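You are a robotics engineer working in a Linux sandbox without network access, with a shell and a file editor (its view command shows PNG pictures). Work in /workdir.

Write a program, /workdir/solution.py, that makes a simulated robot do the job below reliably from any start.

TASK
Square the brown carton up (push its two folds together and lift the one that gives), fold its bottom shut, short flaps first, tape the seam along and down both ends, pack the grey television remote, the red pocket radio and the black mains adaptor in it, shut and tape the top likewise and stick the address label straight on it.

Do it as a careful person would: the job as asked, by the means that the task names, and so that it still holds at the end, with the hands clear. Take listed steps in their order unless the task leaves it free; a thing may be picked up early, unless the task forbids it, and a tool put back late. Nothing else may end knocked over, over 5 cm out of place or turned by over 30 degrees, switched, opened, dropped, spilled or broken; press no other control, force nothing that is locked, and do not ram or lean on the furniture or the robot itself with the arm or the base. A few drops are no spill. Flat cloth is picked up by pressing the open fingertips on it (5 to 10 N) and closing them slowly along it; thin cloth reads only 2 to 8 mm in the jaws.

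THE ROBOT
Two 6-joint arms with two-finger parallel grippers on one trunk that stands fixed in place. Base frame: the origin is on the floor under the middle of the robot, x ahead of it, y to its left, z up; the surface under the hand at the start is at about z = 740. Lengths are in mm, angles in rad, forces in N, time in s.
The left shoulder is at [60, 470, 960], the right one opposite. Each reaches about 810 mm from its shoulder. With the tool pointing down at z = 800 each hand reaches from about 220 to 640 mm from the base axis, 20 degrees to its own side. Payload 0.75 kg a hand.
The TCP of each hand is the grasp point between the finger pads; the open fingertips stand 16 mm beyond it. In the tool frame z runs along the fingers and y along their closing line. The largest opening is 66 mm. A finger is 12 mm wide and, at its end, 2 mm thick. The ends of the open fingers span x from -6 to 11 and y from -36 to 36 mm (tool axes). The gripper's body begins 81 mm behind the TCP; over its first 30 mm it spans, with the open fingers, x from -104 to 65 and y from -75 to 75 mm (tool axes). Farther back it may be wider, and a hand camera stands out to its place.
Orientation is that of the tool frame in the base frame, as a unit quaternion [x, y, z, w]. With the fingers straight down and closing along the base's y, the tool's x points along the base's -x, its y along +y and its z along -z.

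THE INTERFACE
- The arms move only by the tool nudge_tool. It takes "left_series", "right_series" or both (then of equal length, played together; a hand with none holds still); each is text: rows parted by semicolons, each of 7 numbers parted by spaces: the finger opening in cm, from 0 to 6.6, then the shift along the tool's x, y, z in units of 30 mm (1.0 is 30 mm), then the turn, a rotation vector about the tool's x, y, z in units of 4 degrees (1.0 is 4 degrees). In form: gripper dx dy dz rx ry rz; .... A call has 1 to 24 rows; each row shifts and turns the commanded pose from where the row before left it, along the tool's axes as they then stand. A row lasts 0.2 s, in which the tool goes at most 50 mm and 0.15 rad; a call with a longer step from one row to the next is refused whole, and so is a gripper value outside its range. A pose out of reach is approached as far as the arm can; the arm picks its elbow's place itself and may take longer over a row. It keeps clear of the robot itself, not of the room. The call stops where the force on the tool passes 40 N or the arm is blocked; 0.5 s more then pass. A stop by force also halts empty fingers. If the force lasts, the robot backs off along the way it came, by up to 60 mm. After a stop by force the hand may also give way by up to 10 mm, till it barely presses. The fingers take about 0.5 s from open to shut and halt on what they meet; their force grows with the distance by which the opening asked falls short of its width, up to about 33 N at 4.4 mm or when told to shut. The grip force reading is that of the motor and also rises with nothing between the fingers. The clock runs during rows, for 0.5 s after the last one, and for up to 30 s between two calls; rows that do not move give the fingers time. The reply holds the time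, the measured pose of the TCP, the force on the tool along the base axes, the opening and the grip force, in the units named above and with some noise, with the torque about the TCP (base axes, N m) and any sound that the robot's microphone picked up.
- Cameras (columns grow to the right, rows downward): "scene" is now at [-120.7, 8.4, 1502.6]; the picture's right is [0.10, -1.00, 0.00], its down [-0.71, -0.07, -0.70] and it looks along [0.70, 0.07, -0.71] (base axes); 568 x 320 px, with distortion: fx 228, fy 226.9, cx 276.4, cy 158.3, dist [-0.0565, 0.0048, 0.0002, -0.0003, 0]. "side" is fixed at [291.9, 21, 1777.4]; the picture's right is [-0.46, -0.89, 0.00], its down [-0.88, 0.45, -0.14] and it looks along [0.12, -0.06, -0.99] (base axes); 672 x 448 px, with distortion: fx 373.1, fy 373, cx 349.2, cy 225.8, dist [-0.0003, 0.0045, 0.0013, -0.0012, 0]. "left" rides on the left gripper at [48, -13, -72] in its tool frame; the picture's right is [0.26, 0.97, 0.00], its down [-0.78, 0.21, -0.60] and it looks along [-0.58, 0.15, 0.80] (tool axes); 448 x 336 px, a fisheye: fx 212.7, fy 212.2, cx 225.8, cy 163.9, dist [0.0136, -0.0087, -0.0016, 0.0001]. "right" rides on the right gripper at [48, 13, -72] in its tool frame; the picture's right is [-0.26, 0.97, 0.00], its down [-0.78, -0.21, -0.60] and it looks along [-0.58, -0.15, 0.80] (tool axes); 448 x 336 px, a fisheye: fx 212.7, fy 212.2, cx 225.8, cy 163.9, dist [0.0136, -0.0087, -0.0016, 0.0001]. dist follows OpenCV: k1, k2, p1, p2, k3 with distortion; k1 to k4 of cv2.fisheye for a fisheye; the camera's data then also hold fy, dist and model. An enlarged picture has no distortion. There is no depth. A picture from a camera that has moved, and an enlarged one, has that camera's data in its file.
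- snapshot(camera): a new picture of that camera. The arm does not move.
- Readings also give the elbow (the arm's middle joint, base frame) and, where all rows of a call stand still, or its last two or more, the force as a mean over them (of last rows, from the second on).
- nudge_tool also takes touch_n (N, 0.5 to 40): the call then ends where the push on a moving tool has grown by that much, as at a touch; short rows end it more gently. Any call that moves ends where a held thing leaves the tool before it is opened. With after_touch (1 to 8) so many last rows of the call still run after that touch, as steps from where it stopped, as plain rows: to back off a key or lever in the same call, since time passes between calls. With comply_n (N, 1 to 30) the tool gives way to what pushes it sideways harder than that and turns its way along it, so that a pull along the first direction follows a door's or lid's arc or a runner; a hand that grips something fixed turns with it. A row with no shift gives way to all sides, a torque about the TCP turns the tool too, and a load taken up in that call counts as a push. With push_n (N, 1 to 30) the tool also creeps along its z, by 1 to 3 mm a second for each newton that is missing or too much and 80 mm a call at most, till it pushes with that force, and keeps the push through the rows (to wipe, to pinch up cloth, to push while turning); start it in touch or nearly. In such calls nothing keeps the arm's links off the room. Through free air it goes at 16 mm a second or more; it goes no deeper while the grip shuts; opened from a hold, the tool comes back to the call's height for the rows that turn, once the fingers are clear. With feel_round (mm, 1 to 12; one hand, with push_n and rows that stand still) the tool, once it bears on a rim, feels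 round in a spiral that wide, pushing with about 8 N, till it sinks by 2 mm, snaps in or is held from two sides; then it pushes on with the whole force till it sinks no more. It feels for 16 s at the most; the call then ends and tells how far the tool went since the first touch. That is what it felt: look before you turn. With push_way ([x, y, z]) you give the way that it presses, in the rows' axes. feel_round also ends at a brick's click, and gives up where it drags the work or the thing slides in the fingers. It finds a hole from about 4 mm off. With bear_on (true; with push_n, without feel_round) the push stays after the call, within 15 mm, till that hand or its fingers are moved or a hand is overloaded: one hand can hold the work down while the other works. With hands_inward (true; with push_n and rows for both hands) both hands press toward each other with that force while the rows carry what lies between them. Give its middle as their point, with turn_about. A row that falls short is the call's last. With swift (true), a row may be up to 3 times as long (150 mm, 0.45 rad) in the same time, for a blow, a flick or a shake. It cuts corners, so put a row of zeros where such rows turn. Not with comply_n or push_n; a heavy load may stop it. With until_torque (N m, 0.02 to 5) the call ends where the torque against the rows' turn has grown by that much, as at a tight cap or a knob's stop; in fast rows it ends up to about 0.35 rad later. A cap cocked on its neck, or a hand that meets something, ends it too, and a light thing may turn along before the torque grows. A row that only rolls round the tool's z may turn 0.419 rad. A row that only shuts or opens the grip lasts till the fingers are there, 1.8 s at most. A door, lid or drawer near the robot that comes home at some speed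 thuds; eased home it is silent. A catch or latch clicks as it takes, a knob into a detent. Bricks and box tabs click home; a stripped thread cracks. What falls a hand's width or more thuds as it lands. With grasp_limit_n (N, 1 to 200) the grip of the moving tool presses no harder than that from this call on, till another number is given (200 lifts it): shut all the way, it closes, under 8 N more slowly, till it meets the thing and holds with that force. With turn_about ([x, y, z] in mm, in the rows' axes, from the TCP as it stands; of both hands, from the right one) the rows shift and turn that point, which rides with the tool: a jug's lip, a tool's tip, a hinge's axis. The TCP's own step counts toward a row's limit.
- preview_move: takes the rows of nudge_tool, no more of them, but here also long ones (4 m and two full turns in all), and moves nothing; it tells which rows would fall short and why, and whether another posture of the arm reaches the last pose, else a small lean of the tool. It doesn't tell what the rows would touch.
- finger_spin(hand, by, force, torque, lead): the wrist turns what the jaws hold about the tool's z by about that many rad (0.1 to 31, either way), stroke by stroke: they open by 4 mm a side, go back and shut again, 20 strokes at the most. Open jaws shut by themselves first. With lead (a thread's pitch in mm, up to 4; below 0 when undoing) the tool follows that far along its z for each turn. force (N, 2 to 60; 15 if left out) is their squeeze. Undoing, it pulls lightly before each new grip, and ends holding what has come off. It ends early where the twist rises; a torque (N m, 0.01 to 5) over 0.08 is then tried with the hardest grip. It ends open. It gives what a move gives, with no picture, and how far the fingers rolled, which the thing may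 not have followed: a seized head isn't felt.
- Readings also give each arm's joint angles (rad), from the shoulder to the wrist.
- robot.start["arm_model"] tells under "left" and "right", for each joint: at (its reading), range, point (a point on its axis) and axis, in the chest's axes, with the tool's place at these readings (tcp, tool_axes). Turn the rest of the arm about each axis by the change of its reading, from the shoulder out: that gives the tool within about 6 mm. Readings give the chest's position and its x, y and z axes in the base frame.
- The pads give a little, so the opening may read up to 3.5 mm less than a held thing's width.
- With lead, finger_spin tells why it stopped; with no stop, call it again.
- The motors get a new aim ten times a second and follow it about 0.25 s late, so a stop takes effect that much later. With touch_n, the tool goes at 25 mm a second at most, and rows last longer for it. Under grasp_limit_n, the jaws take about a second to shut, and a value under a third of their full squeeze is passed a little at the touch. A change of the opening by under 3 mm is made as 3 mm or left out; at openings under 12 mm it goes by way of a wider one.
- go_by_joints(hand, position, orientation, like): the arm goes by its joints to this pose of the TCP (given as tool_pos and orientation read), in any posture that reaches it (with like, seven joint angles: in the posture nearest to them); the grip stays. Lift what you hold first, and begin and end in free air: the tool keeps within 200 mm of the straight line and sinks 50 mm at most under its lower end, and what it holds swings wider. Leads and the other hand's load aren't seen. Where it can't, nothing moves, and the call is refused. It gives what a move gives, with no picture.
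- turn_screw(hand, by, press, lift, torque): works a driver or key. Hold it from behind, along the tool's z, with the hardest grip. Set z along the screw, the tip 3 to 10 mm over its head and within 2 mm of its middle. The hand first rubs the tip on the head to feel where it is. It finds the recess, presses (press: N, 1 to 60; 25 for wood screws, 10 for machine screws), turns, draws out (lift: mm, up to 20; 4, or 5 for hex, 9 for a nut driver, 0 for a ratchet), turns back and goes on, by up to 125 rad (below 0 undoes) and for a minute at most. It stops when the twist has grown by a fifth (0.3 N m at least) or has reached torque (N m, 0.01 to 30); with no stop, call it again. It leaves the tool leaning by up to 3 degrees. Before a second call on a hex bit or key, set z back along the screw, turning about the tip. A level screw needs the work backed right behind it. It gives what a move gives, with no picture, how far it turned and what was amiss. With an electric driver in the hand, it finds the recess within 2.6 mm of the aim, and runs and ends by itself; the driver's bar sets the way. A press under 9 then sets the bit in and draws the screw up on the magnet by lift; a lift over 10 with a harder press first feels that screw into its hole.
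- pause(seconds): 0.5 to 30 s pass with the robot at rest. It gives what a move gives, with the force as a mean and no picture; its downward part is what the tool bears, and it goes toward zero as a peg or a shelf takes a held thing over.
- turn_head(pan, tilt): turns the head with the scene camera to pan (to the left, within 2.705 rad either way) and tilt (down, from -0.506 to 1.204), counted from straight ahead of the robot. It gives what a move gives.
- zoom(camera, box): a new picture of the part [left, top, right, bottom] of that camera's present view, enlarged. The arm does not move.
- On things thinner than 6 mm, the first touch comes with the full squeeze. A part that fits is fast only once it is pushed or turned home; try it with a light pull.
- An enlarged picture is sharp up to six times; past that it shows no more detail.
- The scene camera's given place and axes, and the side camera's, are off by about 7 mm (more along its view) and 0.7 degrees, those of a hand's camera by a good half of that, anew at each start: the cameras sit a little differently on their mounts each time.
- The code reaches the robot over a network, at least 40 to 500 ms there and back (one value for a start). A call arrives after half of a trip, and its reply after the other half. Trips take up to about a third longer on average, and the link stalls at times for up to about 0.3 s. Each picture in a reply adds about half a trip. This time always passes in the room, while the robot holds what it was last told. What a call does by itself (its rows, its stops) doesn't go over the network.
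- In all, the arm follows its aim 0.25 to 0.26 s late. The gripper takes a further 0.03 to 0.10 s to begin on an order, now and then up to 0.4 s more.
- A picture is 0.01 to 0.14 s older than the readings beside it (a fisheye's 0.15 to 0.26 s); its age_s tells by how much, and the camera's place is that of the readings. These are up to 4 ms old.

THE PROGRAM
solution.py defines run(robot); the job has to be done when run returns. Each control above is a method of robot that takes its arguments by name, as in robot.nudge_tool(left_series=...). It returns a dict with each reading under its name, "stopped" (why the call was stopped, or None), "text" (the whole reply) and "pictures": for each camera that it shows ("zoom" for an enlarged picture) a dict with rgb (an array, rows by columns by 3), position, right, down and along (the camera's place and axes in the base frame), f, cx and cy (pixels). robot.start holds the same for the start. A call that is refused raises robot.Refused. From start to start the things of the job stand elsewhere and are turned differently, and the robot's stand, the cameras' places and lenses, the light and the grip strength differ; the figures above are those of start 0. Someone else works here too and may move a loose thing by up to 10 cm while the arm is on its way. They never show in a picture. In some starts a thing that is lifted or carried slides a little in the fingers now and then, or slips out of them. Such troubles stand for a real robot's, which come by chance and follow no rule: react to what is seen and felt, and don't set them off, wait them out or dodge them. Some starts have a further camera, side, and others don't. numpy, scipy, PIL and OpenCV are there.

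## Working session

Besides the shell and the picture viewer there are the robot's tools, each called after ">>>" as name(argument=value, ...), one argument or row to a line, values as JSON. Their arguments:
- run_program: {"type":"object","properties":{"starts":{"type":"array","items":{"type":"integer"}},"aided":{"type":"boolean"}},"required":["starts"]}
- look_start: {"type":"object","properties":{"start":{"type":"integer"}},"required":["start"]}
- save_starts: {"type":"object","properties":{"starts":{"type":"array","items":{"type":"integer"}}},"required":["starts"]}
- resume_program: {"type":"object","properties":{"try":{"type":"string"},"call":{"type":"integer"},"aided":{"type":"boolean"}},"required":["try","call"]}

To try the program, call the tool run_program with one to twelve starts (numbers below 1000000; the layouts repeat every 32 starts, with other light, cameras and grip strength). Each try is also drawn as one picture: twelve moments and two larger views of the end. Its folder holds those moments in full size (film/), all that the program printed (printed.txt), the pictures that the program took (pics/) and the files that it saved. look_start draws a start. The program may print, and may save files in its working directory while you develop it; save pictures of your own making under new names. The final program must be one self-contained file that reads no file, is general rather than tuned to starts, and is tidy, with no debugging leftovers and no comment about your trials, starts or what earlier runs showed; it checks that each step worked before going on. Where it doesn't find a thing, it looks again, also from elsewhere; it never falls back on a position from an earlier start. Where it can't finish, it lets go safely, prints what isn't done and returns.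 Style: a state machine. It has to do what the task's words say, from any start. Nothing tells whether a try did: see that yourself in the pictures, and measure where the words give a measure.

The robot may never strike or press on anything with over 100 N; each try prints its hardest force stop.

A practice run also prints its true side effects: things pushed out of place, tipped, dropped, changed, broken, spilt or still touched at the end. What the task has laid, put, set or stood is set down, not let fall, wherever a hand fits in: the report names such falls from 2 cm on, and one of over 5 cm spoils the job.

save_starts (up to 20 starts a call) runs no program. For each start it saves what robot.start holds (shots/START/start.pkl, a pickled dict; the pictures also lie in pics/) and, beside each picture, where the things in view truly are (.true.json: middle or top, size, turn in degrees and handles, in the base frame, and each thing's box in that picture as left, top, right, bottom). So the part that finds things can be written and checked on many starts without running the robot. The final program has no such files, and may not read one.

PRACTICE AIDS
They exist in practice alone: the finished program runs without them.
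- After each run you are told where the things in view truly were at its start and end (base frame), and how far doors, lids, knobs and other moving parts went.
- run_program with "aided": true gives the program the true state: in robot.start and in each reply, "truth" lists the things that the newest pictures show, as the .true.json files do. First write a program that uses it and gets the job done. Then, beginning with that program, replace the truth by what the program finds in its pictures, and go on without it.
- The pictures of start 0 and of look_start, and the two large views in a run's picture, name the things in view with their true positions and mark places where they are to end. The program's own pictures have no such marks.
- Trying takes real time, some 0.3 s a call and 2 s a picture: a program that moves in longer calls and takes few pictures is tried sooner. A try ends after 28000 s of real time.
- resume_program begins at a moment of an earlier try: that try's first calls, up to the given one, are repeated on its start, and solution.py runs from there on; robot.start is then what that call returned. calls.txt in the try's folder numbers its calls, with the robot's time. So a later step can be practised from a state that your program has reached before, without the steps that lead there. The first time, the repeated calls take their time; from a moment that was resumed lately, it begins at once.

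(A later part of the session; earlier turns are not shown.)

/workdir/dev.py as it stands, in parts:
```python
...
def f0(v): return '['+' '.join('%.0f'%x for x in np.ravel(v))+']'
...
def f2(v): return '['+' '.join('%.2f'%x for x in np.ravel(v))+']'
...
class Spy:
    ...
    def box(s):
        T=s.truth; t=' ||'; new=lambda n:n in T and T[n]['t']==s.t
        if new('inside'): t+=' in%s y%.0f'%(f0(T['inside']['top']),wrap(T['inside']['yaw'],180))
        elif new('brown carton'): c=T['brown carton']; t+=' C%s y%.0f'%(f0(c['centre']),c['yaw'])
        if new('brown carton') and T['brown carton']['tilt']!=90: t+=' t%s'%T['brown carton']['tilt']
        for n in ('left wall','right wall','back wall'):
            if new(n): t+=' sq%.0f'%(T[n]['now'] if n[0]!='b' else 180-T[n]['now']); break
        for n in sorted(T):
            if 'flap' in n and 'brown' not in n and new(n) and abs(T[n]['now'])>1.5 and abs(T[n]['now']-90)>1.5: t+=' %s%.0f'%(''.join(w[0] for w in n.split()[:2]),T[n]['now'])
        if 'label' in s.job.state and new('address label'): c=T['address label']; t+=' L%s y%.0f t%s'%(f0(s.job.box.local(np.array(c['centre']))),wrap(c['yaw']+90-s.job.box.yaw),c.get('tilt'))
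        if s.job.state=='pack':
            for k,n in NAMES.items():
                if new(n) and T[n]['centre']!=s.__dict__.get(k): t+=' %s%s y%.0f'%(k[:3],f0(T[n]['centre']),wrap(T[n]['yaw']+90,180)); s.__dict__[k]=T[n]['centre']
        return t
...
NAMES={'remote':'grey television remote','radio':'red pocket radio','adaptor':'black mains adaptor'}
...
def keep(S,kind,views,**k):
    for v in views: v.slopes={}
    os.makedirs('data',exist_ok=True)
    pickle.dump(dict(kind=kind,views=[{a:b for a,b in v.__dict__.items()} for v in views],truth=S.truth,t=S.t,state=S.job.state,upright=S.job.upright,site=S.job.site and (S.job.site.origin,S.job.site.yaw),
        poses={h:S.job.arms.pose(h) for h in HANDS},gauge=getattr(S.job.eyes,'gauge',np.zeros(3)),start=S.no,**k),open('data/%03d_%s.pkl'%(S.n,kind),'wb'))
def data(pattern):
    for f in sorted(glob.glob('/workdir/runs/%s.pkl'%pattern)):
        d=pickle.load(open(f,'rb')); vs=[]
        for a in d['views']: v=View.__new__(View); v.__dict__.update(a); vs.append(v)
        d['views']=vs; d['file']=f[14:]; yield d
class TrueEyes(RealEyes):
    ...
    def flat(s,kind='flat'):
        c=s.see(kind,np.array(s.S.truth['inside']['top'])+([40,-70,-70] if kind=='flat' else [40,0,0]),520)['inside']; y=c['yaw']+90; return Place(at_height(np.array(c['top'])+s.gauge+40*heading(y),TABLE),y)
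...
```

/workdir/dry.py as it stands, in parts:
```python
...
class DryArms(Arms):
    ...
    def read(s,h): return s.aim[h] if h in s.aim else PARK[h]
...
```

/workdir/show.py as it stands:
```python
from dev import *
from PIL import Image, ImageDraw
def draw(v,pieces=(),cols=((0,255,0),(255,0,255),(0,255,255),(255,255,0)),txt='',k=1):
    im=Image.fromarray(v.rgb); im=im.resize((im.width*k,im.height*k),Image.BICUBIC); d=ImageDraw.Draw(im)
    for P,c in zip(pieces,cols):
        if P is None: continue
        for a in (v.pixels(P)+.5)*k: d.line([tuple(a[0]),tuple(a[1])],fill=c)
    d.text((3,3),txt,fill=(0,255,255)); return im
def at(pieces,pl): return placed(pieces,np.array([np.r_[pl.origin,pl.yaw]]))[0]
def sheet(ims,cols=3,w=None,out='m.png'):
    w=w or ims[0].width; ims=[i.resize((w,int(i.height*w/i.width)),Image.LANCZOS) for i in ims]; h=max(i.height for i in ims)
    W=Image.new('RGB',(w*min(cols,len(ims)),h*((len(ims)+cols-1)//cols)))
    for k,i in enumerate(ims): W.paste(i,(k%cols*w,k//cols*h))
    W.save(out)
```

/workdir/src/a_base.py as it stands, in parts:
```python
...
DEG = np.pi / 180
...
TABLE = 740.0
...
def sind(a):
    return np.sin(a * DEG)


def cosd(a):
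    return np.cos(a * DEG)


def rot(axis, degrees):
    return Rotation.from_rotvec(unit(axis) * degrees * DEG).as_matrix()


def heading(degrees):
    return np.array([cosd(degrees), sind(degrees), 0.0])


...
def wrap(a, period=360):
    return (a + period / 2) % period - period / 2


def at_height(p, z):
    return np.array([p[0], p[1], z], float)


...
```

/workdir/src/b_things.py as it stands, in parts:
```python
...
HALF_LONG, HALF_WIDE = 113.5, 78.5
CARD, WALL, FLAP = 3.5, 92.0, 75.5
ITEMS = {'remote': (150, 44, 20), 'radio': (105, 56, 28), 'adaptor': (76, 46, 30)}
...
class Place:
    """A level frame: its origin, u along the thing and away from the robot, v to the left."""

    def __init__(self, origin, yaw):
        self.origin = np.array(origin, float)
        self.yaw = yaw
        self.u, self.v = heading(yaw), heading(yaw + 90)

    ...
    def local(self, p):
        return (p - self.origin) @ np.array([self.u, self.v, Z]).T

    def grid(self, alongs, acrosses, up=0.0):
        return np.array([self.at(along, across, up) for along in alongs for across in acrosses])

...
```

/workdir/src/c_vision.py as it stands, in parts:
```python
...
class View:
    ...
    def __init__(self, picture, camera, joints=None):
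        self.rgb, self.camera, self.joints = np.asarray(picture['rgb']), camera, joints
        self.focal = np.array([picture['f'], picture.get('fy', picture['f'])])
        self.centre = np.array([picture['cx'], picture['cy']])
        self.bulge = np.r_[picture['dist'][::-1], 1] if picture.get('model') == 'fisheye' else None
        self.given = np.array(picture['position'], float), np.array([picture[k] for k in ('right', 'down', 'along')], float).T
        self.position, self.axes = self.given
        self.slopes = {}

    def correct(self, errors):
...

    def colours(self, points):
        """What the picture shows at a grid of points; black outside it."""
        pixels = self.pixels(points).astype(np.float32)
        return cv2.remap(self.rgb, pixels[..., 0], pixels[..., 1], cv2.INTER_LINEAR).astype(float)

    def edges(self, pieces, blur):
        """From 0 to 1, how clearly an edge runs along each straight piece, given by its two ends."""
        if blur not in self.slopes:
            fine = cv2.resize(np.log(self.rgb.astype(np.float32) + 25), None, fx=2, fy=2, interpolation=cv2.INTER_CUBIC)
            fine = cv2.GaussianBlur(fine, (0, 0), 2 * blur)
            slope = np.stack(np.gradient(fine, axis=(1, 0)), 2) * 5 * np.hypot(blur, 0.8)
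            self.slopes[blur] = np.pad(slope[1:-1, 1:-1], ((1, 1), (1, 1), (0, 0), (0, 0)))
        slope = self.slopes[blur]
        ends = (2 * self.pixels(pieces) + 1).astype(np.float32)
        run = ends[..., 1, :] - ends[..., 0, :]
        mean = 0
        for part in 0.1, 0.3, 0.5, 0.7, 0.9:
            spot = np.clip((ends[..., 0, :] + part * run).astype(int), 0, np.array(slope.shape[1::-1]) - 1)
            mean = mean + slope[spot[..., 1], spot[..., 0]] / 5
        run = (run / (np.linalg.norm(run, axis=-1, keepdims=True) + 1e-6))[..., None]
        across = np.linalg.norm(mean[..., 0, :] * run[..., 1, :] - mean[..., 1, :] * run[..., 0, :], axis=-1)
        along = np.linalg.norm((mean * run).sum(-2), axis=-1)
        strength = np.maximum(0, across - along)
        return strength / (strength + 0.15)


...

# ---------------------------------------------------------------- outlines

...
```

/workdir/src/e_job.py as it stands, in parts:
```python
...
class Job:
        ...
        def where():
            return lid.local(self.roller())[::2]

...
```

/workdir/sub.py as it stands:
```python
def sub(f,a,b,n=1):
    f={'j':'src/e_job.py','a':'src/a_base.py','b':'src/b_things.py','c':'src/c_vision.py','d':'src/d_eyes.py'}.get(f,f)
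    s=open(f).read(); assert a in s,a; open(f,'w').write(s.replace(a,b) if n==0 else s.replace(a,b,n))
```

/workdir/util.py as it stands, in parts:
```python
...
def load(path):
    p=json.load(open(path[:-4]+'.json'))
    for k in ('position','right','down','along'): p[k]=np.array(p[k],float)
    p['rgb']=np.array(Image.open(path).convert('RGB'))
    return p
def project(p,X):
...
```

View /workdir/m.png

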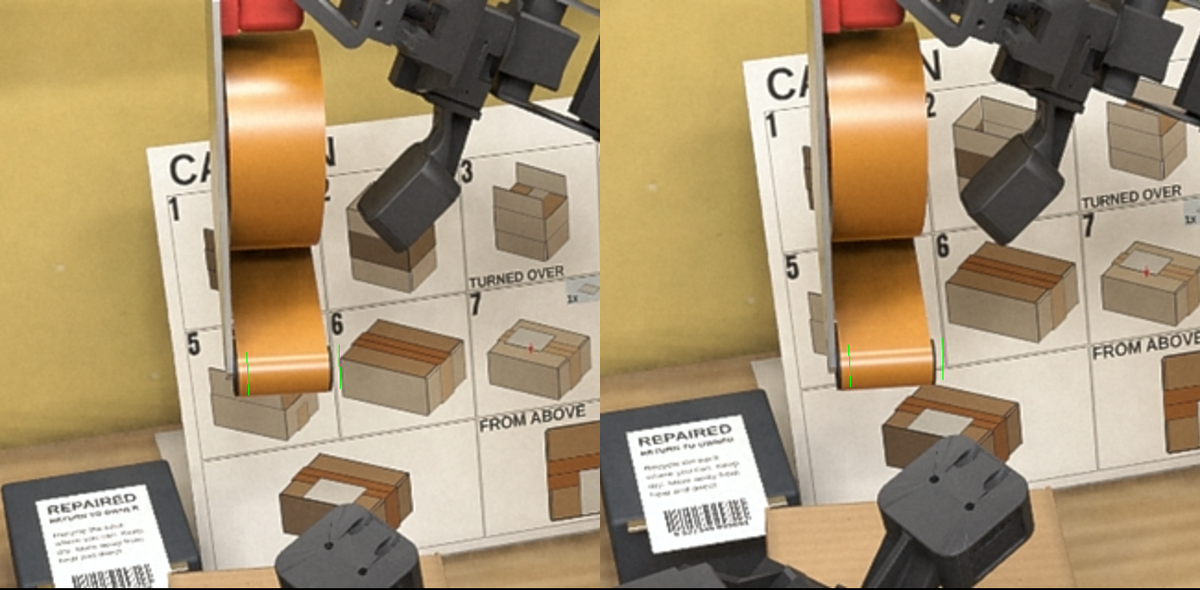

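```bash
cd /workdir && python3 - <<'E'
from dev import *
L=pickle.load(open('layouts.pkl','rb'))
for n in range(32):
    T=L[n]; c=T['inside']; y=c['yaw']+90; flat=Place(at_height(np.array(c['top'])+40*heading(y),TABLE),y)
    lab=T['address label']; g=T.get('red tape gun')
    s='%2d flat%s %3.0f lab%s %3.0f'%(n,f0(flat.origin[:2]),wrap(y),f0(lab['centre'][:2]),wrap(lab['yaw']+90))
    for k in ITEMS:
        t=T[NAMES[k]]; s+=' %s%s %3.0f'%(k[:3],f0(np.array(t['centre'][:2])),wrap(t['yaw']+90,180))
    if g: s+=' gun%s %.0f'%(f0(g['centre'][:2]),g['yaw'])
    print(s)
E
```

```text
 0 flat[375 -80]   0 lab[579 -50]   0 rem[340 175]   0 rad[320 92]   0 ada[495 130]   0 gun[405 -460] 10
 1 flat[477 -202]  -2 lab[653 -79]  -7 rem[407 142]   3 rad[424 43]  14 ada[537 67]   2
 2 flat[422 -144] -13 lab[604 -33]   4 rem[343 180]   9 rad[372 88] -11 ada[520 129]  33
 3 flat[474 -105] -13 lab[649 -82]  -7 rem[417 143]   5 rad[316 44]  35 ada[553 102]  -9
 4 flat[485 -150]   7 lab[661 -90]   1 rem[452 122]  -1 rad[473 46] -12 ada[596 50]  18 gun[494 -485] 8
 5 flat[451 -192] -12 lab[627 -134]   1 rem[375 76]   1 rad[346 -6] -17 ada[569 22] -32 gun[448 -531] 3
 6 flat[523 -219]   1 lab[680 -143]  14 rem[426 89] -10 rad[387 -11]  28 ada[614 48]   1
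 7 flat[433 -86]  11 lab[613 -33] -10 rem[381 180]  -6 rad[326 81]   3 ada[565 110]  -6
 8 flat[457 -167]  14 lab[631 -95]  -1 rem[369 126]  -2 rad[408 39]  -6 ada[562 104] -24
 9 flat[384 -106]   7 lab[588 -39]   8 rem[340 175]   0 rad[357 93] -14 ada[541 152] -18 gun[404 -466] 13
10 flat[476 -233]  22 lab[659 -134]   0 rem[456 78]   4 rad[383 -16]  -1 ada[601 52]   6
11 flat[390 -94]  -5 lab[579 -50]   0 rem[340 175]   0 rad[337 90]   8 ada[495 130]   0 gun[405 -460] 10
12 flat[466 -95]   6 lab[625 -92]   7 rem[357 114]  -2 rad[337 37]   4 ada[541 74] -26
13 flat[383 -131]   2 lab[629 -100]   0 rem[367 111]   2 rad[323 44]  -1 ada[545 80]   0
14 flat[433 -113]   6 lab[610 -36]  -8 rem[407 176]   0 rad[334 85]  14 ada[574 146]  -3 gun[454 -435] 6
15 flat[440 -160]   9 lab[641 -92]   3 rem[422 112]   4 rad[425 38]   4 ada[583 98]  21 gun[444 -504] 17
16 flat[427 -137]   3 lab[640 -77]   2 rem[366 145] -13 rad[422 37] -24 ada[557 111]  32 gun[456 -469] 17
17 flat[455 -135]  12 lab[615 -89]  -5 rem[378 126]  -1 rad[431 42]   8 ada[572 71]  -8
18 flat[412 -111] -14 lab[582 -47]   3 rem[340 177]   1 rad[368 96]  -6 ada[533 150] -31 gun[397 -486] 18
19 flat[413 -85] -15 lab[596 -45]   9 rem[370 162]   4 rad[338 87]   1 ada[530 140]  13
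20 flat[389 -111]   6 lab[588 -43]   5 rem[340 175]   0 rad[382 88] -27 ada[502 133]  -1
21 flat[427 -280]   7 lab[640 -193]   0 rem[371 7]  -4 rad[337 -72]   5 ada[515 -49] -21
22 flat[422 -155]   3 lab[642 -84]  -4 rem[403 121]  -5 rad[371 48]   1 ada[567 48]  15
23 flat[425 -230]   0 lab[629 -200]   0 rem[390 25]   0 rad[359 -78]  10 ada[545 -20]   0
24 flat[482 -154] -17 lab[656 -87]   9 rem[438 138]   7 rad[470 31]  -6 ada[625 65]  16 gun[500 -515] 6
25 flat[446 -180] -14 lab[622 -89]   7 rem[367 118]   2 rad[407 29]   5 ada[547 107] -13
26 flat[459 -157]   3 lab[627 -91]   6 rem[372 134]  12 rad[396 36]   1 ada[556 48]  -9 gun[449 -491] 18
27 flat[425 -130]   0 lab[618 -95]   0 rem[361 150]  15 rad[366 32]  -7 ada[527 80]  -5
28 flat[425 -130]   0 lab[629 -100]   0 rem[390 125]   0 rad[370 42]   0 ada[545 80]   0
29 flat[425 -130]   0 lab[629 -100]   0 rem[390 125]   0 rad[370 42]   0 ada[545 80]   0
30 flat[425 -130]   0 lab[629 -100]   0 rem[390 125]   0 rad[370 42]   0 ada[545 80]   0 gun[455 -510] 10
31 flat[425 -130]   0 lab[629 -100]   0 rem[390 125]   0 rad[370 42]   0 ada[545 80]   0 gun[455 -510] 10
```

```bash
cd /workdir && python3 - <<'E'
from show import *
ims=[draw(d['views'][0],txt=d['file']) for d in data('064_start*/data/*_bench')]
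sheet(ims,2,568)
E
```

```text
(no output)
```

View /workdir/m.png

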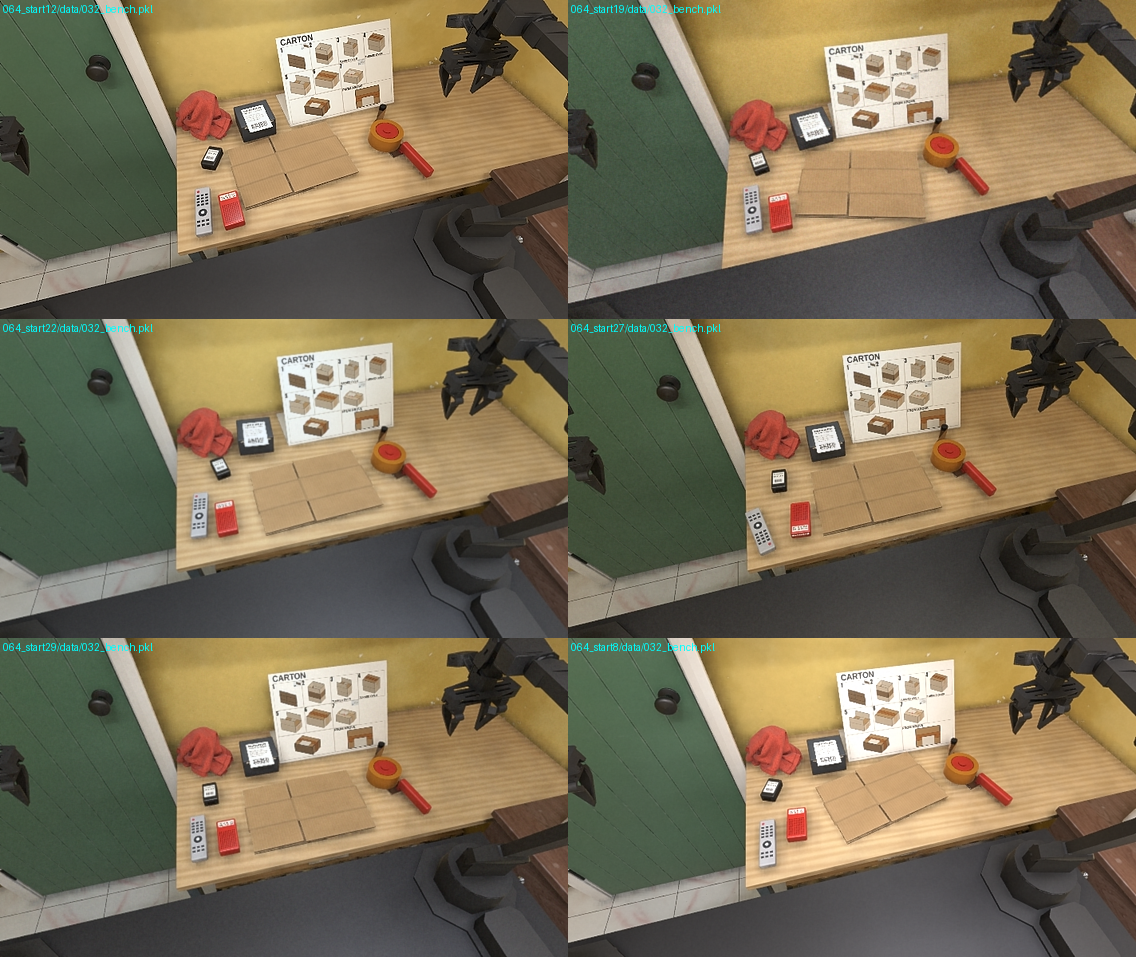

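```bash
cd /workdir && ls shots/ | wc -l; ls shots/0 shots/0/pics; python3 - <<'E'
from dev import *
import json
L=pickle.load(open('layouts.pkl','rb'))
st={}
for n in range(32):
    s=pickle.load(open('shots/%d/start.pkl'%n,'rb'))
    p=s['pictures']['scene']; p={k:(np.array(v) if isinstance(v,list) else v) for k,v in p.items()}; T=L[n]
    def col(k,P):
        uv=util.project(p,P).round().astype(int); uv=np.clip(uv,0,[567,319]); c=np.median(p['rgb'][uv[:,1],uv[:,0]],0); st.setdefault(k,[]).append(c)
    for k in ITEMS:
        t=T[NAMES[k]]; pl=Place(at_height(t['centre'],TABLE+ITEMS[k][2]),t['yaw']+90); col(k,pl.grid(np.linspace(-.35,.35,9)*ITEMS[k][0],np.linspace(-.35,.35,5)*ITEMS[k][1]))
    t=T['address label']; col('label',Place(t['centre'],t['yaw']+90).grid(np.linspace(-45,45,9),np.linspace(-28,28,5)))
    c=T['inside']; col('flat',Place(at_height(c['top'],753),0).grid(np.linspace(-45,45,9),np.linspace(-60,20,5)))
    col('table',Place(at_height(np.array(t['centre'])+[-335,-100,0],740),0).grid(np.linspace(-15,15,9),np.linspace(-60,60,5)))
for k,v in st.items():
    v=np.array(v); q=lambda a:f2(np.percentile(a,[0,10,50,90,100]))
    print(k,'R',f0(np.percentile(v[:,0],[0,10,50,90,100])),'G/R',q(v[:,1]/v[:,0]),'B/R',q(v[:,2]/v[:,0]))
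for d in data('064_start*/data/*_gun'):
    if d['views'][0].camera=='scene' or '12' in d['file'][-12:] and d['file'][-9] in '12':
        v=d['views'][0]; t=d['truth']['red tape gun']; g=Place(np.array(t['centre'])+d['gauge']+rot(Z,t['yaw'])@[140,-51,1],t['yaw'])
        print(v.camera,[f0(np.median(v.colours(P[None]),(0,1))) for P in (np.array([g.at(-110,59,25)+46*heading(a) for a in range(0,360,20)]),g.grid(np.linspace(-280,-190,9),[34],10))])
E
```

```text
32
shots/0:
pics
start.pkl

shots/0/pics:
000_left.json
000_left.png
000_left.true.json
000_right.json
000_right.png
000_right.true.json
000_scene.json
000_scene.png
000_scene.true.json
000_side.json
000_side.png
000_side.true.json
remote R [171 194 213 226 255] G/R [0.86 0.90 0.95 1.00 1.01] B/R [0.74 0.81 0.93 0.99 1.05]
radio R [199 218 236 252 254] G/R [0.28 0.34 0.39 0.47 0.68] B/R [0.21 0.28 0.32 0.44 0.60]
adaptor R [83 122 189 219 255] G/R [0.79 0.85 0.95 0.98 1.01] B/R [0.61 0.69 0.89 0.96 1.00]
label R [198 235 250 255 255] G/R [0.95 0.99 1.00 1.02 1.04] B/R [0.92 0.98 1.00 1.02 1.07]
flat R [189 213 228 254 255] G/R [0.76 0.78 0.82 0.85 0.87] B/R [0.52 0.56 0.59 0.63 0.66]
table R [209 219 239 255 255] G/R [0.78 0.82 0.88 0.94 1.00] B/R [0.58 0.59 0.66 0.74 0.82]
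scene ['[174 109 38]', '[195 84 75]']
right ['[194 127 55]', '[212 90 85]']
scene ['[195 122 41]', '[217 85 76]']
right ['[144 90 34]', '[175 74 67]']
scene ['[194 122 41]', '[224 91 82]']
```

```bash
cd /workdir && python3 - <<'E'
s=open('src/c_vision.py').read()
i=s.index('# ---------------------------------------------------------------- outlines')
s=s[:i]+'''# ---------------------------------------------------------------- shapes

def line(*corners, piece=35):
    """The straight pieces of a line through the corners."""
    pieces = []
    for a, b in zip(corners, corners[1:]):
        points = np.linspace(a, b, max(1, round(np.linalg.norm(np.subtract(a, b)) / piece)) + 1)
        pieces += zip(points, points[1:])
    return np.array(pieces)


def rectangle(length, width, up, middle=(0, 0), piece=30):
    corners = (1, 1), (1, -1), (-1, -1), (-1, 1), (1, 1)
    return line(*[(middle[0] + length * a / 2, middle[1] + width * b / 2, up) for a, b in corners], piece=piece)


def circle(radius, up):
    return line(*[radius * heading(angle) + up * Z for angle in range(0, 361, 30)])


def spots(*outlines):
    return np.concatenate(outlines).mean(1)


class Shape:
    """How a thing looks: straight pieces of its edges, and spots by the shades that they have."""

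    def __init__(self, *edges, **shades):
        self.edges, self.shades = np.concatenate(edges), shades
        self.per_mm = 1 / DEG / np.linalg.norm(self.edges[..., :2], axis=-1).max()

    def match(self, view, poses, blur=None):
        """From 0 to 1, how well the picture shows the thing at each pose: x, y, z and yaw. No blur leaves out the edges."""
        if len(poses) > 2000:
            return np.concatenate([self.match(view, some, blur) for some in np.array_split(poses, len(poses) // 1000)])
        scores = [view.shade(name, placed(points, poses)).mean(1) for name, points in self.shades.items()]
        scores = [np.mean(scores, 0)] if scores else []
        if blur:
            scores.append(view.edges(placed(self.edges, poses), blur).mean(1))
        return np.mean(scores, 0)

    def locate(self, view, guess, reach, turn):
        """The place within reach and turn of the guess where the picture shows the thing best, and how well."""
        stages = [(12, None)] * bool(self.shades) + [(4.5, 2), (1.2, 1.2), (0.4, 0.7)]
        step, blur = stages[0]
        poses = nearby(np.r_[guess.origin, guess.yaw], reach, step, turn, step * self.per_mm)
        scores, fits = self.match(view, poses, blur), []
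        apart = 1.6 * step * np.array([1, 1, 1, self.per_mm])
        for _ in range(5):
            pose = poses[scores.argmax()]
            scores[(abs(poses - pose) < apart).all(1)] = 0
            for step, blur in stages[1:]:
                close = nearby(pose, 3.1 * step, step, 3.1 * step * self.per_mm, step * self.per_mm)
                fine = self.match(view, close, blur)
                pose = close[fine.argmax()]
            fits.append((fine.max(), *pose))
        score, *origin, yaw = max(fits)
        return Place(origin, yaw), score


def placed(points, poses):
    poses = poses.reshape((-1,) + (1,) * (points.ndim - 1) + (4,))
    cos, sin = cosd(poses[..., 3]), sind(poses[..., 3])
    along, across, up = np.moveaxis(points, -1, 0)
    return np.stack([along * cos - across * sin, along * sin + across * cos, up + 0 * cos], -1) + poses[..., :3]


def nearby(pose, reach, step, turn, turn_step):
    shifts, turns = (size * np.arange(-(most // size), most // size + 1) for most, size in ((reach, step), (turn, turn_step)))
    return pose + np.stack(np.meshgrid(shifts, shifts, [0], turns), -1).reshape(-1, 4)


def item_shape(name, **shades):
    length, width, height = ITEMS[name]
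    foot = line((-length / 2, -width / 2, 0), (-length / 2, width / 2, 0), piece=20)
    around = spots(rectangle(length + 24, width + 24, height / 2))
    return Shape(rectangle(length, width, height, piece=22), foot, wood=around, **shades)


SHAPES = {
    'remote': item_shape('remote', pale=spots(rectangle(140, 34, 20))),
    'radio': item_shape('radio', red=spots(rectangle(50, 44, 28, piece=15), rectangle(97, 50, 28))),
    'adaptor': item_shape('adaptor', dark=spots(rectangle(68, 41, 30, piece=15)), pale=spots(rectangle(26, 18, 30, piece=12))),
    'label': Shape(rectangle(114, 76, 0, piece=20), pale=spots(rectangle(104, 66, 0)), dark=spots(rectangle(134, 96, 0))),
    'gun': Shape(circle(55, 25), circle(38, 25), rectangle(128, 22, 10, (-124, -25)), orange=spots(circle(47, 25)),
                 red=spots(circle(25, 25), line((-70, -25, 10), (-180, -25, 10), piece=10))),
    'flat': Shape(rectangle(243, 373, 10, (0, -76.5)), line((-121, -40, 12), (-46, -40, 12)), line((46, -40, 12), (121, -40, 12))),
}
'''
s=s.replace('''    def colours(self, points):
        """What the picture shows at a grid of points; black outside it."""
        pixels = self.pixels(points).astype(np.float32)
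        return cv2.remap(self.rgb, pixels[..., 0], pixels[..., 1], cv2.INTER_LINEAR).astype(float)
''','''    def shade(self, name, points):
        """From 0 to 1, how clearly the picture shows that shade at the points."""
        if not self.shades:
            red, green, blue = np.moveaxis(cv2.GaussianBlur(self.rgb, (0, 0), 0.8) + np.float32(5), 2, 0)
            dark = np.interp(np.maximum(red, blue), (95, 135), (1, 0))
            orange = np.interp(blue / green, (0.47, 0.6), (1, 0)) * np.interp(green / red, (0.75, 0.83), (1, 0))
            shades = dict(dark=dark, orange=orange, red=np.interp(green / red, (0.53, 0.66), (1, 0)) * (1 - orange),
                          pale=np.interp(blue / red, (0.7, 0.84), (0, 1)) * (1 - dark))
            shades['wood'] = 1 - np.max(list(shades.values()), 0)
            self.shades = {shade: np.pad(image[1:-1, 1:-1], 1) for shade, image in shades.items()}
        spot = np.clip(self.pixels(points) + 0.5, 0, np.array(self.rgb.shape[1::-1]) - 1).astype(int)
        return self.shades[name][spot[..., 1], spot[..., 0]]
''').replace("self.slopes = {}\n","self.slopes, self.shades = {}, {}\n")
open('src/c_vision.py','w').write(s)
from sub import sub
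sub('dev.py',"for v in views: v.slopes={}","for v in views: v.slopes={}; v.shades={}")
sub('dev.py',"v.__dict__.update(a); vs","v.__dict__.update(a); v.shades={}; vs")
E
cat > tv.py <<'E'
from show import *
import time
def truth(d,k):
    T=d['truth']; g=d['gauge']
    if k in ITEMS: t=T[NAMES[k]]; return Place(at_height(t['centre']+g,TABLE),wrap(t['yaw']+90,180))
    if k=='label': t=T['address label']; return Place(at_height(t['centre']+g,815),t['yaw']+90)
    if k=='gun': t=T['red tape gun']; return Place(at_height(np.array(t['centre'])+g+rot(Z,t['yaw'])@[30,8,1],770),t['yaw'])
    if k in('flat','tube'): c=T['inside']; y=c['yaw']+90; return Place(at_height(np.array(c['top'])+g+40*heading(y),TABLE),y)
    if k=='box': c=T['inside']; return Place(at_height(c['top']+g,TABLE),wrap(c['yaw'],180))
E
python3 - <<'E'
from tv import *
ims=[]
for d in data('064_start*/data/*_bench'):
    v=d['views'][0]; out=d['file'][:12]; P=[]; d['gauge']=next(data(d['file'].split('/')[0]+'/data/*_radio'))['gauge']
    for k,g,reach,turn in (('remote',(470,50,740),260,90),('radio',(470,50,740),260,90),('adaptor',(470,50,740),260,90),('label',(630,-100,815),180,30),('gun',(480,-480,770),200,45),('flat',(450,-170,740),140,30)):
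        t=time.time(); p,sc=SHAPES[k].locate(v,Place(g,0),reach,turn); T=truth(d,k); P.append(at(SHAPES[k].edges,p))
        out+=' %s%s %.0f s%.2f'%(k[:3],f0(T.local(p.origin)[:2]),wrap(p.yaw-T.yaw,180),sc)
        if d['start']==8: out+=' t%.1f'%(time.time()-t)
    print(out); ims.append(draw(v,[np.concatenate(P)],k=2).crop((330,100,950,520)))
sheet(ims[:2],2)
E
```

```text
064_start12/ rem[-2 1] 0 s0.87 rad[-0 1] 1 s0.88 ada[-1 1] 5 s0.88 lab[2 0] -1 s0.96 gun[7 2] 2 s0.89 fla[3 3] -0 s0.65
064_start19/ rem[-2 -2] 0 s0.87 rad[-24 -4] 0 s0.81 ada[-0 0] 1 s0.88 lab[2 0] -1 s0.96 gun[9 1] 2 s0.88 fla[-2 0] 3 s0.57
064_start22/ rem[-0 -1] 1 s0.87 rad[-3 -1] 4 s0.83 ada[-2 4] 8 s0.82 lab[2 0] 1 s0.94 gun[6 3] 2 s0.87 fla[-3 4] 2 s0.62
064_start27/ rem[0 -4] 0 s0.84 rad[3 -2] -0 s0.90 ada[1 -3] -2 s0.90 lab[2 1] 1 s0.96 gun[11 5] 2 s0.88 fla[7 3] -0 s0.58
064_start29/ rem[-2 1] 1 s0.87 rad[-5 -0] -1 s0.87 ada[-2 1] -1 s0.88 lab[3 0] 0 s0.96 gun[5 0] 3 s0.87 fla[3 3] -0 s0.59
064_start8/d rem[-3 1] -0 s0.88 t0.2 rad[-20 -2] 0 s0.87 t0.1 ada[-2 2] 1 s0.84 t0.1 lab[4 0] -0 s0.92 t0.1 gun[2 0] 2 s0.89 t0.1 fla[1 2] -0 s0.61 t6.0
```

View /workdir/m.png

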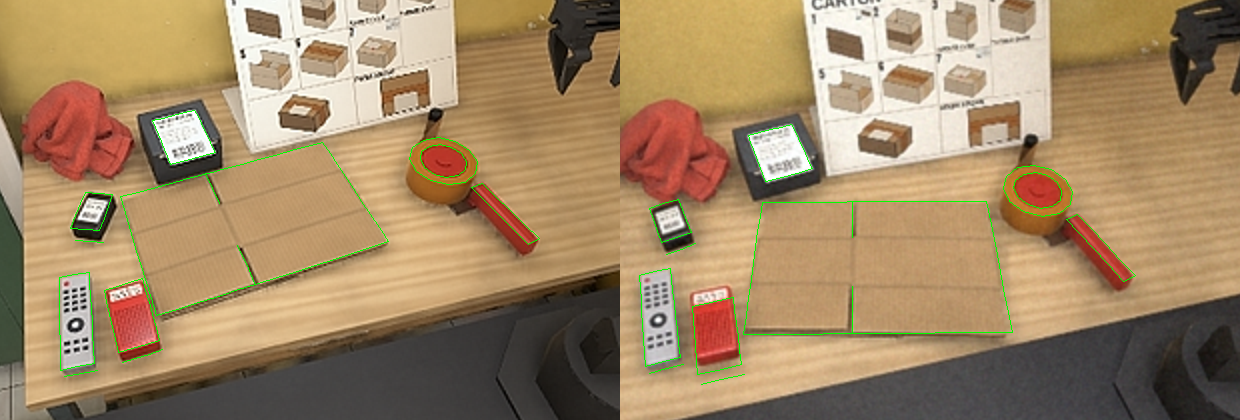

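```bash
cd /workdir && python3 - <<'E'
from sub import sub
sub('c',"red=spots(rectangle(50, 44, 28, piece=15), rectangle(97, 50, 28))),","red=spots(rectangle(68, 48, 28, (-14, 0), 15)), pale=spots(rectangle(12, 32, 28, (37, 0), 12))),")
E
python3 - <<'E'
from tv import *
import cv2
ims=[]
def ortho(v,pl,U,V,z,k=2):
    u,w=np.meshgrid(np.arange(U[1],U[0],-1/k),np.arange(V[1],V[0],-1/k),indexing='ij')
    P=pl.origin+u[...,None]*pl.u+w[...,None]*pl.v+z*Z; px=v.pixels(P).astype(np.float32)
    im=Image.fromarray(cv2.remap(v.rgb,px[...,0],px[...,1],cv2.INTER_CUBIC)); d=ImageDraw.Draw(im)
    for a in range(-300,300,20):
        for b in range(-300,300,20): d.point(((V[1]-b)*k,(U[1]-a)*k),fill=(0,255,255) if a and b else (0,0,255)); d.point(((V[1]-b)*k+1,(U[1]-a)*k),fill=(0,255,255) if a and b else (0,0,255))
    return im
for d in data('064_start*/data/*_gun'):
    n=int(d['file'][-11:-8])
    if n>125: continue
    v=d['views'][0]; T=truth(d,'gun'); p,sc=SHAPES['gun'].locate(v,T,15,6); print(d['file'],v.camera,f1(T.local(p.origin)),f1(p.yaw-T.yaw),'%.2f'%sc)
    if d['start']==29 or v.camera=='right':
        for z in (10,25): ims.append(ortho(v,T,(-200,130),(-70,70),z,1.5))
sheet(ims,6)
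for k in ITEMS:
    E=[]
    for d in data('064_start*/data/*_'+k):
        v=d['views'][0]; T=truth(d,k); p,sc=SHAPES[k].locate(v,Place(T.at(10,10),0),40,180); E.append((v.camera[0],f0(T.local(p.origin)[:2]),f0(wrap(p.yaw-T.yaw,180)),'%.2f'%sc))
    print(k,' '.join(''.join(e) for e in E))
E
```

```text
064_start29/data/118_gun.pkl scene [4.8 -1.2 0.0] [2.4] 0.88
064_start29/data/121_gun.pkl right [0.9 1.0 0.0] [0.9] 0.80
064_start8/data/119_gun.pkl scene [1.5 -0.2 0.0] [1.9] 0.88
064_start8/data/122_gun.pkl right [4.0 1.8 0.0] [0.3] 0.79
remote s[-5 -0][0]0.84 s[-3 -2][-0]0.84 s[-3 -2][1]0.85 s[-5 -4][-0]0.82 s[-5 1][0]0.85 s[-5 1][0]0.85 s[-6 0][-0]0.84 s[-5 -0][0]0.84 s[-5 -0][-0]0.84 s[-5 -0][-0]0.84 s[-5 -0][-0]0.83 l[-5 -0][-0]0.73 s[-5 0][0]0.85 r[26 1][-1]0.69
radio s[-1 0][0]0.88 s[0 -2][1]0.87 s[-1 -1][-0]0.87 s[1 -2][1]0.88 s[-2 0][0]0.90 s[-3 1][0]0.89 s[-2 -1][0]0.89 s[-2 -0][1]0.89 s[-2 -0][1]0.89 l[-4 1][-0]0.87 s[-2 0][1]0.89 r[-2 0][-0]0.83 s[-2 -1][0]0.85 s[-2 -1][0]0.85 s[-2 -1][0]0.85 s[-2 -1][0]0.85 s[-2 -1][0]0.85 r[-3 1][-0]0.85
adaptor s[-1 -1][1]0.84 s[-2 -0][-0]0.87 s[-1 1][2]0.85 s[-1 -2][-0]0.88 s[-3 0][0]0.87 s[-2 0][-1]0.87 s[-2 -1][1]0.84 s[-2 -1][1]0.84 s[-2 -1][1]0.84 s[-2 -1][1]0.84 s[-2 -1][1]0.84 s[-2 -1][1]0.84 s[-2 -1][1]0.84 l[-3 -1][0]0.81 s[-3 0][-1]0.90 r[-2 1][0]0.89
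```

View /workdir/m.png

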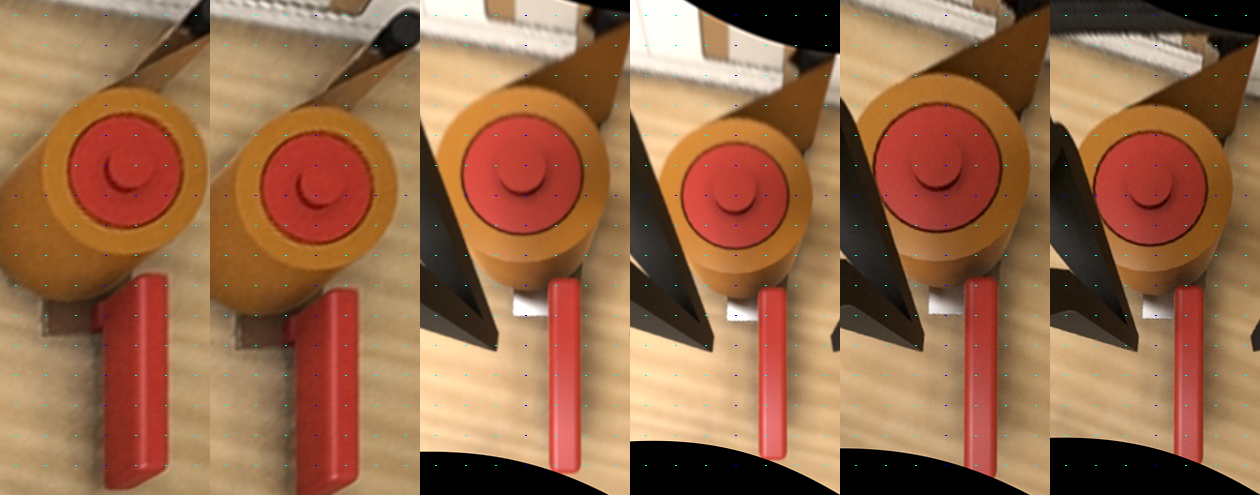

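```bash
cd /workdir && python3 - <<'E'
from tv import *
ims=[]
for k in ITEMS:
    for d in data('064_start*/data/*_'+k):
        v=d['views'][0]
        if v.camera=='scene': continue
        T=truth(d,k); p,sc=SHAPES[k].locate(v,Place(T.at(10,10),0),40,180); ims.append(draw(v,[at(SHAPES[k].edges,p),at(SHAPES[k].edges[:-3],T)]))
sheet([ims[i] for i in(0,1,3)],3)
E
```

```text
(no output)
```

View /workdir/m.png

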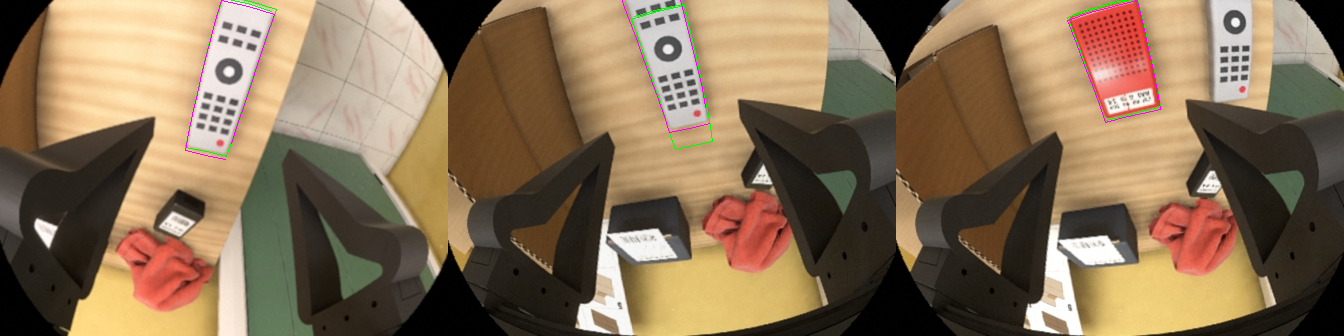

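```bash
cd /workdir && grep -h -A1 '^== stand' runs/064_start*/log.txt | grep -o 'sq[0-9]*' | tr '\n' ' '; grep -h 'fold_short\|crease_short' runs/064_start8/log.txt | grep -o '|| .*' | head -4; python3 - <<'E'
from sub import sub
sub('c',"{shade: np.pad(image[1:-1, 1:-1], 1) for shade","{shade: np.pad(image[1:-1, 1:-1], 1, constant_values=0.7) for shade")
sub('c','''"""From 0 to 1, how clearly the picture shows that shade at the points."""''','''"""From 0 to 1, how clearly the picture shows that shade at the points. What is out of view counts as middling."""''')
sub('c','''        return strength / (strength + 0.15)
''','''        return np.where(abs(mean).any((-1, -2)), strength / (strength + 0.15), 0.4)
''')
sub('c','''    def locate(self, view, guess, reach, turn):
        """The place within reach and turn of the guess where the picture shows the thing best, and how well."""
        stages = [(12, None)] * bool(self.shades) + [(4.5, 2), (1.2, 1.2), (0.4, 0.7)]''','''    def fits(self, view, guess, reach, turn):
        """The places within reach and turn of the guess where the picture shows the thing best."""
        stages = [(12, None), (4.5, 2)] if self.shades else [(5.5, 2)]
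        stages += [(1.4, 1.2), (0.4, 0.7)]''')
sub('c','''            fits.append((fine.max(), *pose))
        score, *origin, yaw = max(fits)
        return Place(origin, yaw), score
''','''            fits.append(Place(pose[:3], pose[3], score=fine.max()))
        return fits

    def locate(self, view, guess, reach, turn):
        return best(self.fits(view, guess, reach, turn))


def best(places):
    return max(places, key=lambda place: place.score)
''')
sub('b','''    def __init__(self, origin, yaw):
        self.origin''','''    def __init__(self, origin, yaw, **findings):
        self.__dict__.update(findings)
        self.origin''')
sub('c',"rectangle(128, 22, 10, (-124, -25)), orange=spots(circle(47, 25)),","rectangle(124, 21, 15, (-121, -25)), orange=spots(circle(47, 25)),")
open('src/c_vision.py','a').write('''

def fit_tube(view, guess, reach):
    """The lying tube: the place under its upper face, and how far it leans to the left."""
    def shape(lean):
        top = 2 * HALF_WIDE * cosd(lean)
        down = np.array([0, -2 * HALF_WIDE * sind(lean), -top])
        left, right, far = np.array([[-121.5, HALF_LONG, top], [-121.5, -HALF_LONG, top], [121.5, HALF_LONG, top]])
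        return Shape(rectangle(243, 2 * HALF_LONG, top), line(far, far + down, left + down, left), line(left + down, right + down, right))

    fits = []
    for top in Shape(rectangle(243, 2 * HALF_LONG, 155)).fits(view, guess, reach, 20)[:3]:
        for lean in range(-32, 33, 4):
            poses = nearby(np.r_[top.origin, top.yaw], 2 + lean**2 / 40, 1.9, 0.7, 0.6)
            scores = shape(lean).match(view, poses, 1.2)
            pose = poses[scores.argmax()]
            fits.append(Place(pose[:3], pose[3], score=scores.max(), lean=lean))
    return best(fits)


def fit_box(view, guess, reach):
    """The standing carton, given by the middle of its rim, with its shear and the angles of its upper flaps."""
    rim = guess.origin[2]
    wall = line(*[(0, HALF_WIDE * side, (TABLE - rim) * low) for side, low in ((1, 0), (1, 1), (-1, 1), (-1, 0), (1, 0))])
    short, long = (line((-half, 0), (-half, length), (half, length), (half, 0)) for half, length in ((74, 79), (111, FLAP)))
    parts = np.repeat(np.eye(5), [len(wall), len(short), len(short), len(long), len(long)], 0)

    def match(values, blur):
        """Rows of the near wall's x, y and yaw, the long walls' yaw and four flap angles give a score for each part."""
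        x, y, wall_yaw, yaw, *angles = values.T[..., None, None]
        local = [np.moveaxis(wall, -1, 0)]
        for side, angle in zip((-1, 1), angles[:2]):
            local.append((HALF_LONG + side * (112 - short[..., 1] * sind(angle)), short[..., 0], short[..., 1] * cosd(angle) - 4))
        for side, angle in zip((1, -1), angles[2:]):
            local.append((HALF_LONG + long[..., 0], side * (77 - long[..., 1] * sind(angle)), long[..., 1] * cosd(angle) + 2))
        pieces = [np.stack(np.broadcast_arrays(x + along * cosd(yaw) - across * sind(wall_yaw),
                                               y + along * sind(yaw) + across * cosd(wall_yaw), rim + up), -1)
                  for along, across, up in local]
        return view.edges(np.concatenate(pieces, 1), blur) @ parts / len(parts)

    fits = []
    for near in Shape(wall).fits(view, Place(guess.at(-HALF_LONG), guess.yaw), reach, 25):
        values = np.r_[near.origin[:2], near.yaw, near.yaw, 20, 20, 20, 20]
        for blur, step, shears, turns in (2, 2, 11, 45), (1.2, 0.8, 4, 4), (0.8, 0.4, 3, 3):
            shear, turn = np.meshgrid(np.arange(-shears, shears + 1) * step, np.arange(-turns, turns + 1) * step, indexing='ij')
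            trials = values + shear[..., None] * np.eye(8)[3] + turn[..., None] * (np.arange(8) > 3)
            scores = match(trials.reshape(-1, 8), blur).reshape(*shear.shape, 5)[..., 1:]
            row = scores.max(1).sum(1).argmax()
            values[3:] = trials[row, 0, 3], *trials[row, scores[row].argmax(0), np.arange(4, 8)]
            trials = np.tile(values, (125, 1))
            trials[:, :3] = nearby(np.insert(values[:3], 2, 0), 1.1 * step, step / 2, 1.1 * step, step / 2)[:, [0, 1, 3]]
            scores = match(trials, blur).sum(1)
            values = trials[scores.argmax()]
        x, y, wall_yaw, yaw, *angles = values
        fits.append(Place([x, y, rim] + HALF_LONG * heading(yaw), yaw, score=scores.max(), shear=wall_yaw - yaw,
                          flaps=dict(zip(('near', 'far', 'left', 'right'), angles))))
    return best(fits)
''')
E
cat > t1.py <<'E'
from tv import *
for d in data('%s/data/*_tube'%sys.argv[1]):
    v=d['views'][0]; T=truth(d,'tube'); t=time.time(); p=fit_tube(v,Place(T.at(20,-25),T.yaw+5),70); W=d['truth']
    print(d['file'],f0(T.local(p.origin)[:2]),f1(p.yaw-T.yaw),'lean',p.lean,'%.2f'%p.score,[(n,W[n]['now']) for n in W if 'wall' in n and 'now' in W[n] and W[n]['t']==d['t']][:1],'%.1fs'%(time.time()-t))
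for d in data('%s/data/*_box'%sys.argv[1]):
    v=d['views'][0]; T=truth(d,'box'); t=time.time(); rim=835.5 if d['upright'] else 907.5; p=fit_box(v,Place(at_height(T.at(20,-25),rim),T.yaw+5),80); W=d['truth']
    print(d['file'][9:].replace('data/',''),d['state'],f0(T.local(p.origin)[:2]),f1(p.yaw-T.yaw),'sh%.0f'%p.shear,f0(list(p.flaps.values())),'%.2f'%p.score,'|',' '.join('%s%.0f'%(''.join(w[0] for w in n.split()[:2]),W[n]['now']) for n in sorted(W) if ('top' if d['upright'] else 'bottom') in n or n=='left wall'),'%.1fs'%(time.time()-t))
E
python3 t1.py '064_start*'
```

```text
sq90 || in[391 -177 901] y-9 sq88
|| in[397 -177 903] y-9 sq88 rb22
|| in[397 -176 901] y-9 sq88 rb49
|| in[402 -177 901] y-9 sq87 rb45
064_start12/data/054_tube.pkl [-2 -0] [0.1] lean 0 0.78 [('right wall', 89.7)] 1.8s
064_start22/data/054_tube.pkl [-1 -2] [-0.1] lean 0 0.68 [('back wall', 90.8)] 1.7s
064_start29/data/054_tube.pkl [-0 -1] [-0.1] lean 0 0.71 [('back wall', 90.7)] 1.6s
064_start8/data/054_tube.pkl [-1 -3] [-0.5] lean 0 0.74 [('back wall', 91.6)] 1.7s
12/067_box.pkl fold_short [-3 -0] [-0.1] sh-2 [-2 2 -2 -2] 0.71 | bb-1 fb0 lb1 lw88 rb0 0.7s
22/066_box.pkl fold_short [0 -1] [0.3] sh-1 [-2 2 -1 -2] 0.71 | bb-0 fb0 lb-0 lw89 rb0 0.7s
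29/066_box.pkl fold_short [-4 -1] [0.9] sh-2 [-3 1 -2 -3] 0.71 | bb-1 fb0 lb-0 lw88 rb0 0.7s
29/084_box.pkl fold_short [-5 0] [0.3] sh-2 [88 -0 -1 -4] 0.70 | bb-1 fb0 lb-0 lw88 rb86 0.8s
29/103_box.pkl fold_long [-5 -0] [-0.7] sh-4 [86 95 -3 -4] 0.74 | bb-1 fb0 lb99 lw87 rb85 0.7s
29/129_box.pkl tape [1 2] [1.4] sh-1 [-37 -58 106 16] 0.53 | bb90 fb90 lb91 lw91 rb91 0.7s
29/174_box.pkl turn_over [1 1] [0.2] sh2 [-25 86 57 51] 0.59 | bb53 fb53 lb90 lw92 rb89 0.7s
8/068_box.pkl fold_short [-5 -1] [0.3] sh-1 [-3 1 -2 -3] 0.72 | bb-1 fb0 lb-0 lw87 rb0 0.7s
8/086_box.pkl fold_short [-5 0] [0.3] sh-2 [89 2 -2 -3] 0.75 | bb-1 fb0 lb-0 lw88 rb88 0.7s
8/105_box.pkl fold_long [-6 0] [0.1] sh0 [86 84 -2 -3] 0.74 | bb-1 fb0 lb90 lw89 rb87 0.7s
8/130_box.pkl tape [-2 1] [0.2] sh-2 [-36 18 22 98] 0.54 | bb90 fb90 lb91 lw89 rb90 0.7s
8/175_box.pkl turn_over [-3 -1] [-0.2] sh-1 [-36 16 -1 55] 0.62 | bb90 fb90 lb90 lw89 rb90 0.7s
8/197_box.pkl spread [-2 -1] [0.7] sh2 [-2 2 -1 -2] 0.70 | bt-0 ft1 lt-0 lw89 rt0 0.7s
8/208_box.pkl pack [-5 0] [-0.1] sh3 [84 -2 5 -31] 0.68 | bt-28 ft-15 lt-0 lw89 rt0 0.7s
8/226_box.pkl pack [-5 0] [-0.1] sh3 [84 -2 5 -31] 0.68 | bt-28 ft-15 lt-0 lw89 rt0 0.6s
8/245_box.pkl pack [-5 0] [-0.1] sh3 [84 -2 5 -31] 0.67 | bt-28 ft-15 lt-0 lw89 rt0 0.7s
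8/263_box.pkl pack [-5 0] [-0.1] sh3 [84 -2 5 -31] 0.68 | bt-28 ft-15 lt-0 lw89 rt0 0.6s
8/283_box.pkl pack [-1 -1] [-0.7] sh1 [84 88 -16 -30] 0.68 | bt-28 ft-15 lt-0 lw89 rt0 0.7s
8/300_box.pkl pack [-1 -1] [-0.7] sh1 [83 87 -16 -30] 0.68 | bt-28 ft-15 lt-0 lw89 rt0 0.7s
8/317_box.pkl pack [-5 -0] [-0.5] sh3 [108 -2 4 -31] 0.68 | bt-28 ft-15 lt-0 lw89 rt0 0.7s
8/336_box.pkl fold_short [2 -0] [-0.2] sh2 [-5 3 -15 -30] 0.68 | bt-28 ft-15 lt-0 lw89 rt0 0.7s
8/354_box.pkl fold_short [-4 0] [0.1] sh2 [86 85 -13 -30] 0.71 | bt-28 ft-15 lt86 lw89 rt0 0.7s
8/373_box.pkl fold_long [-4 -2] [0.1] sh2 [86 83 6 -28] 0.75 | bt-28 ft-15 lt86 lw89 rt87 0.7s
8/400_box.pkl tape [-4 34] [18.7] sh-16 [-33 76 62 96] 0.55 | bt90 ft90 lt90 lw89 rt90 0.7s
8/448_box.pkl take_label [2 -1] [-0.3] sh-0 [-67 4 8 46] 0.58 | bt90 ft90 lt90 lw89 rt90 0.6s
```

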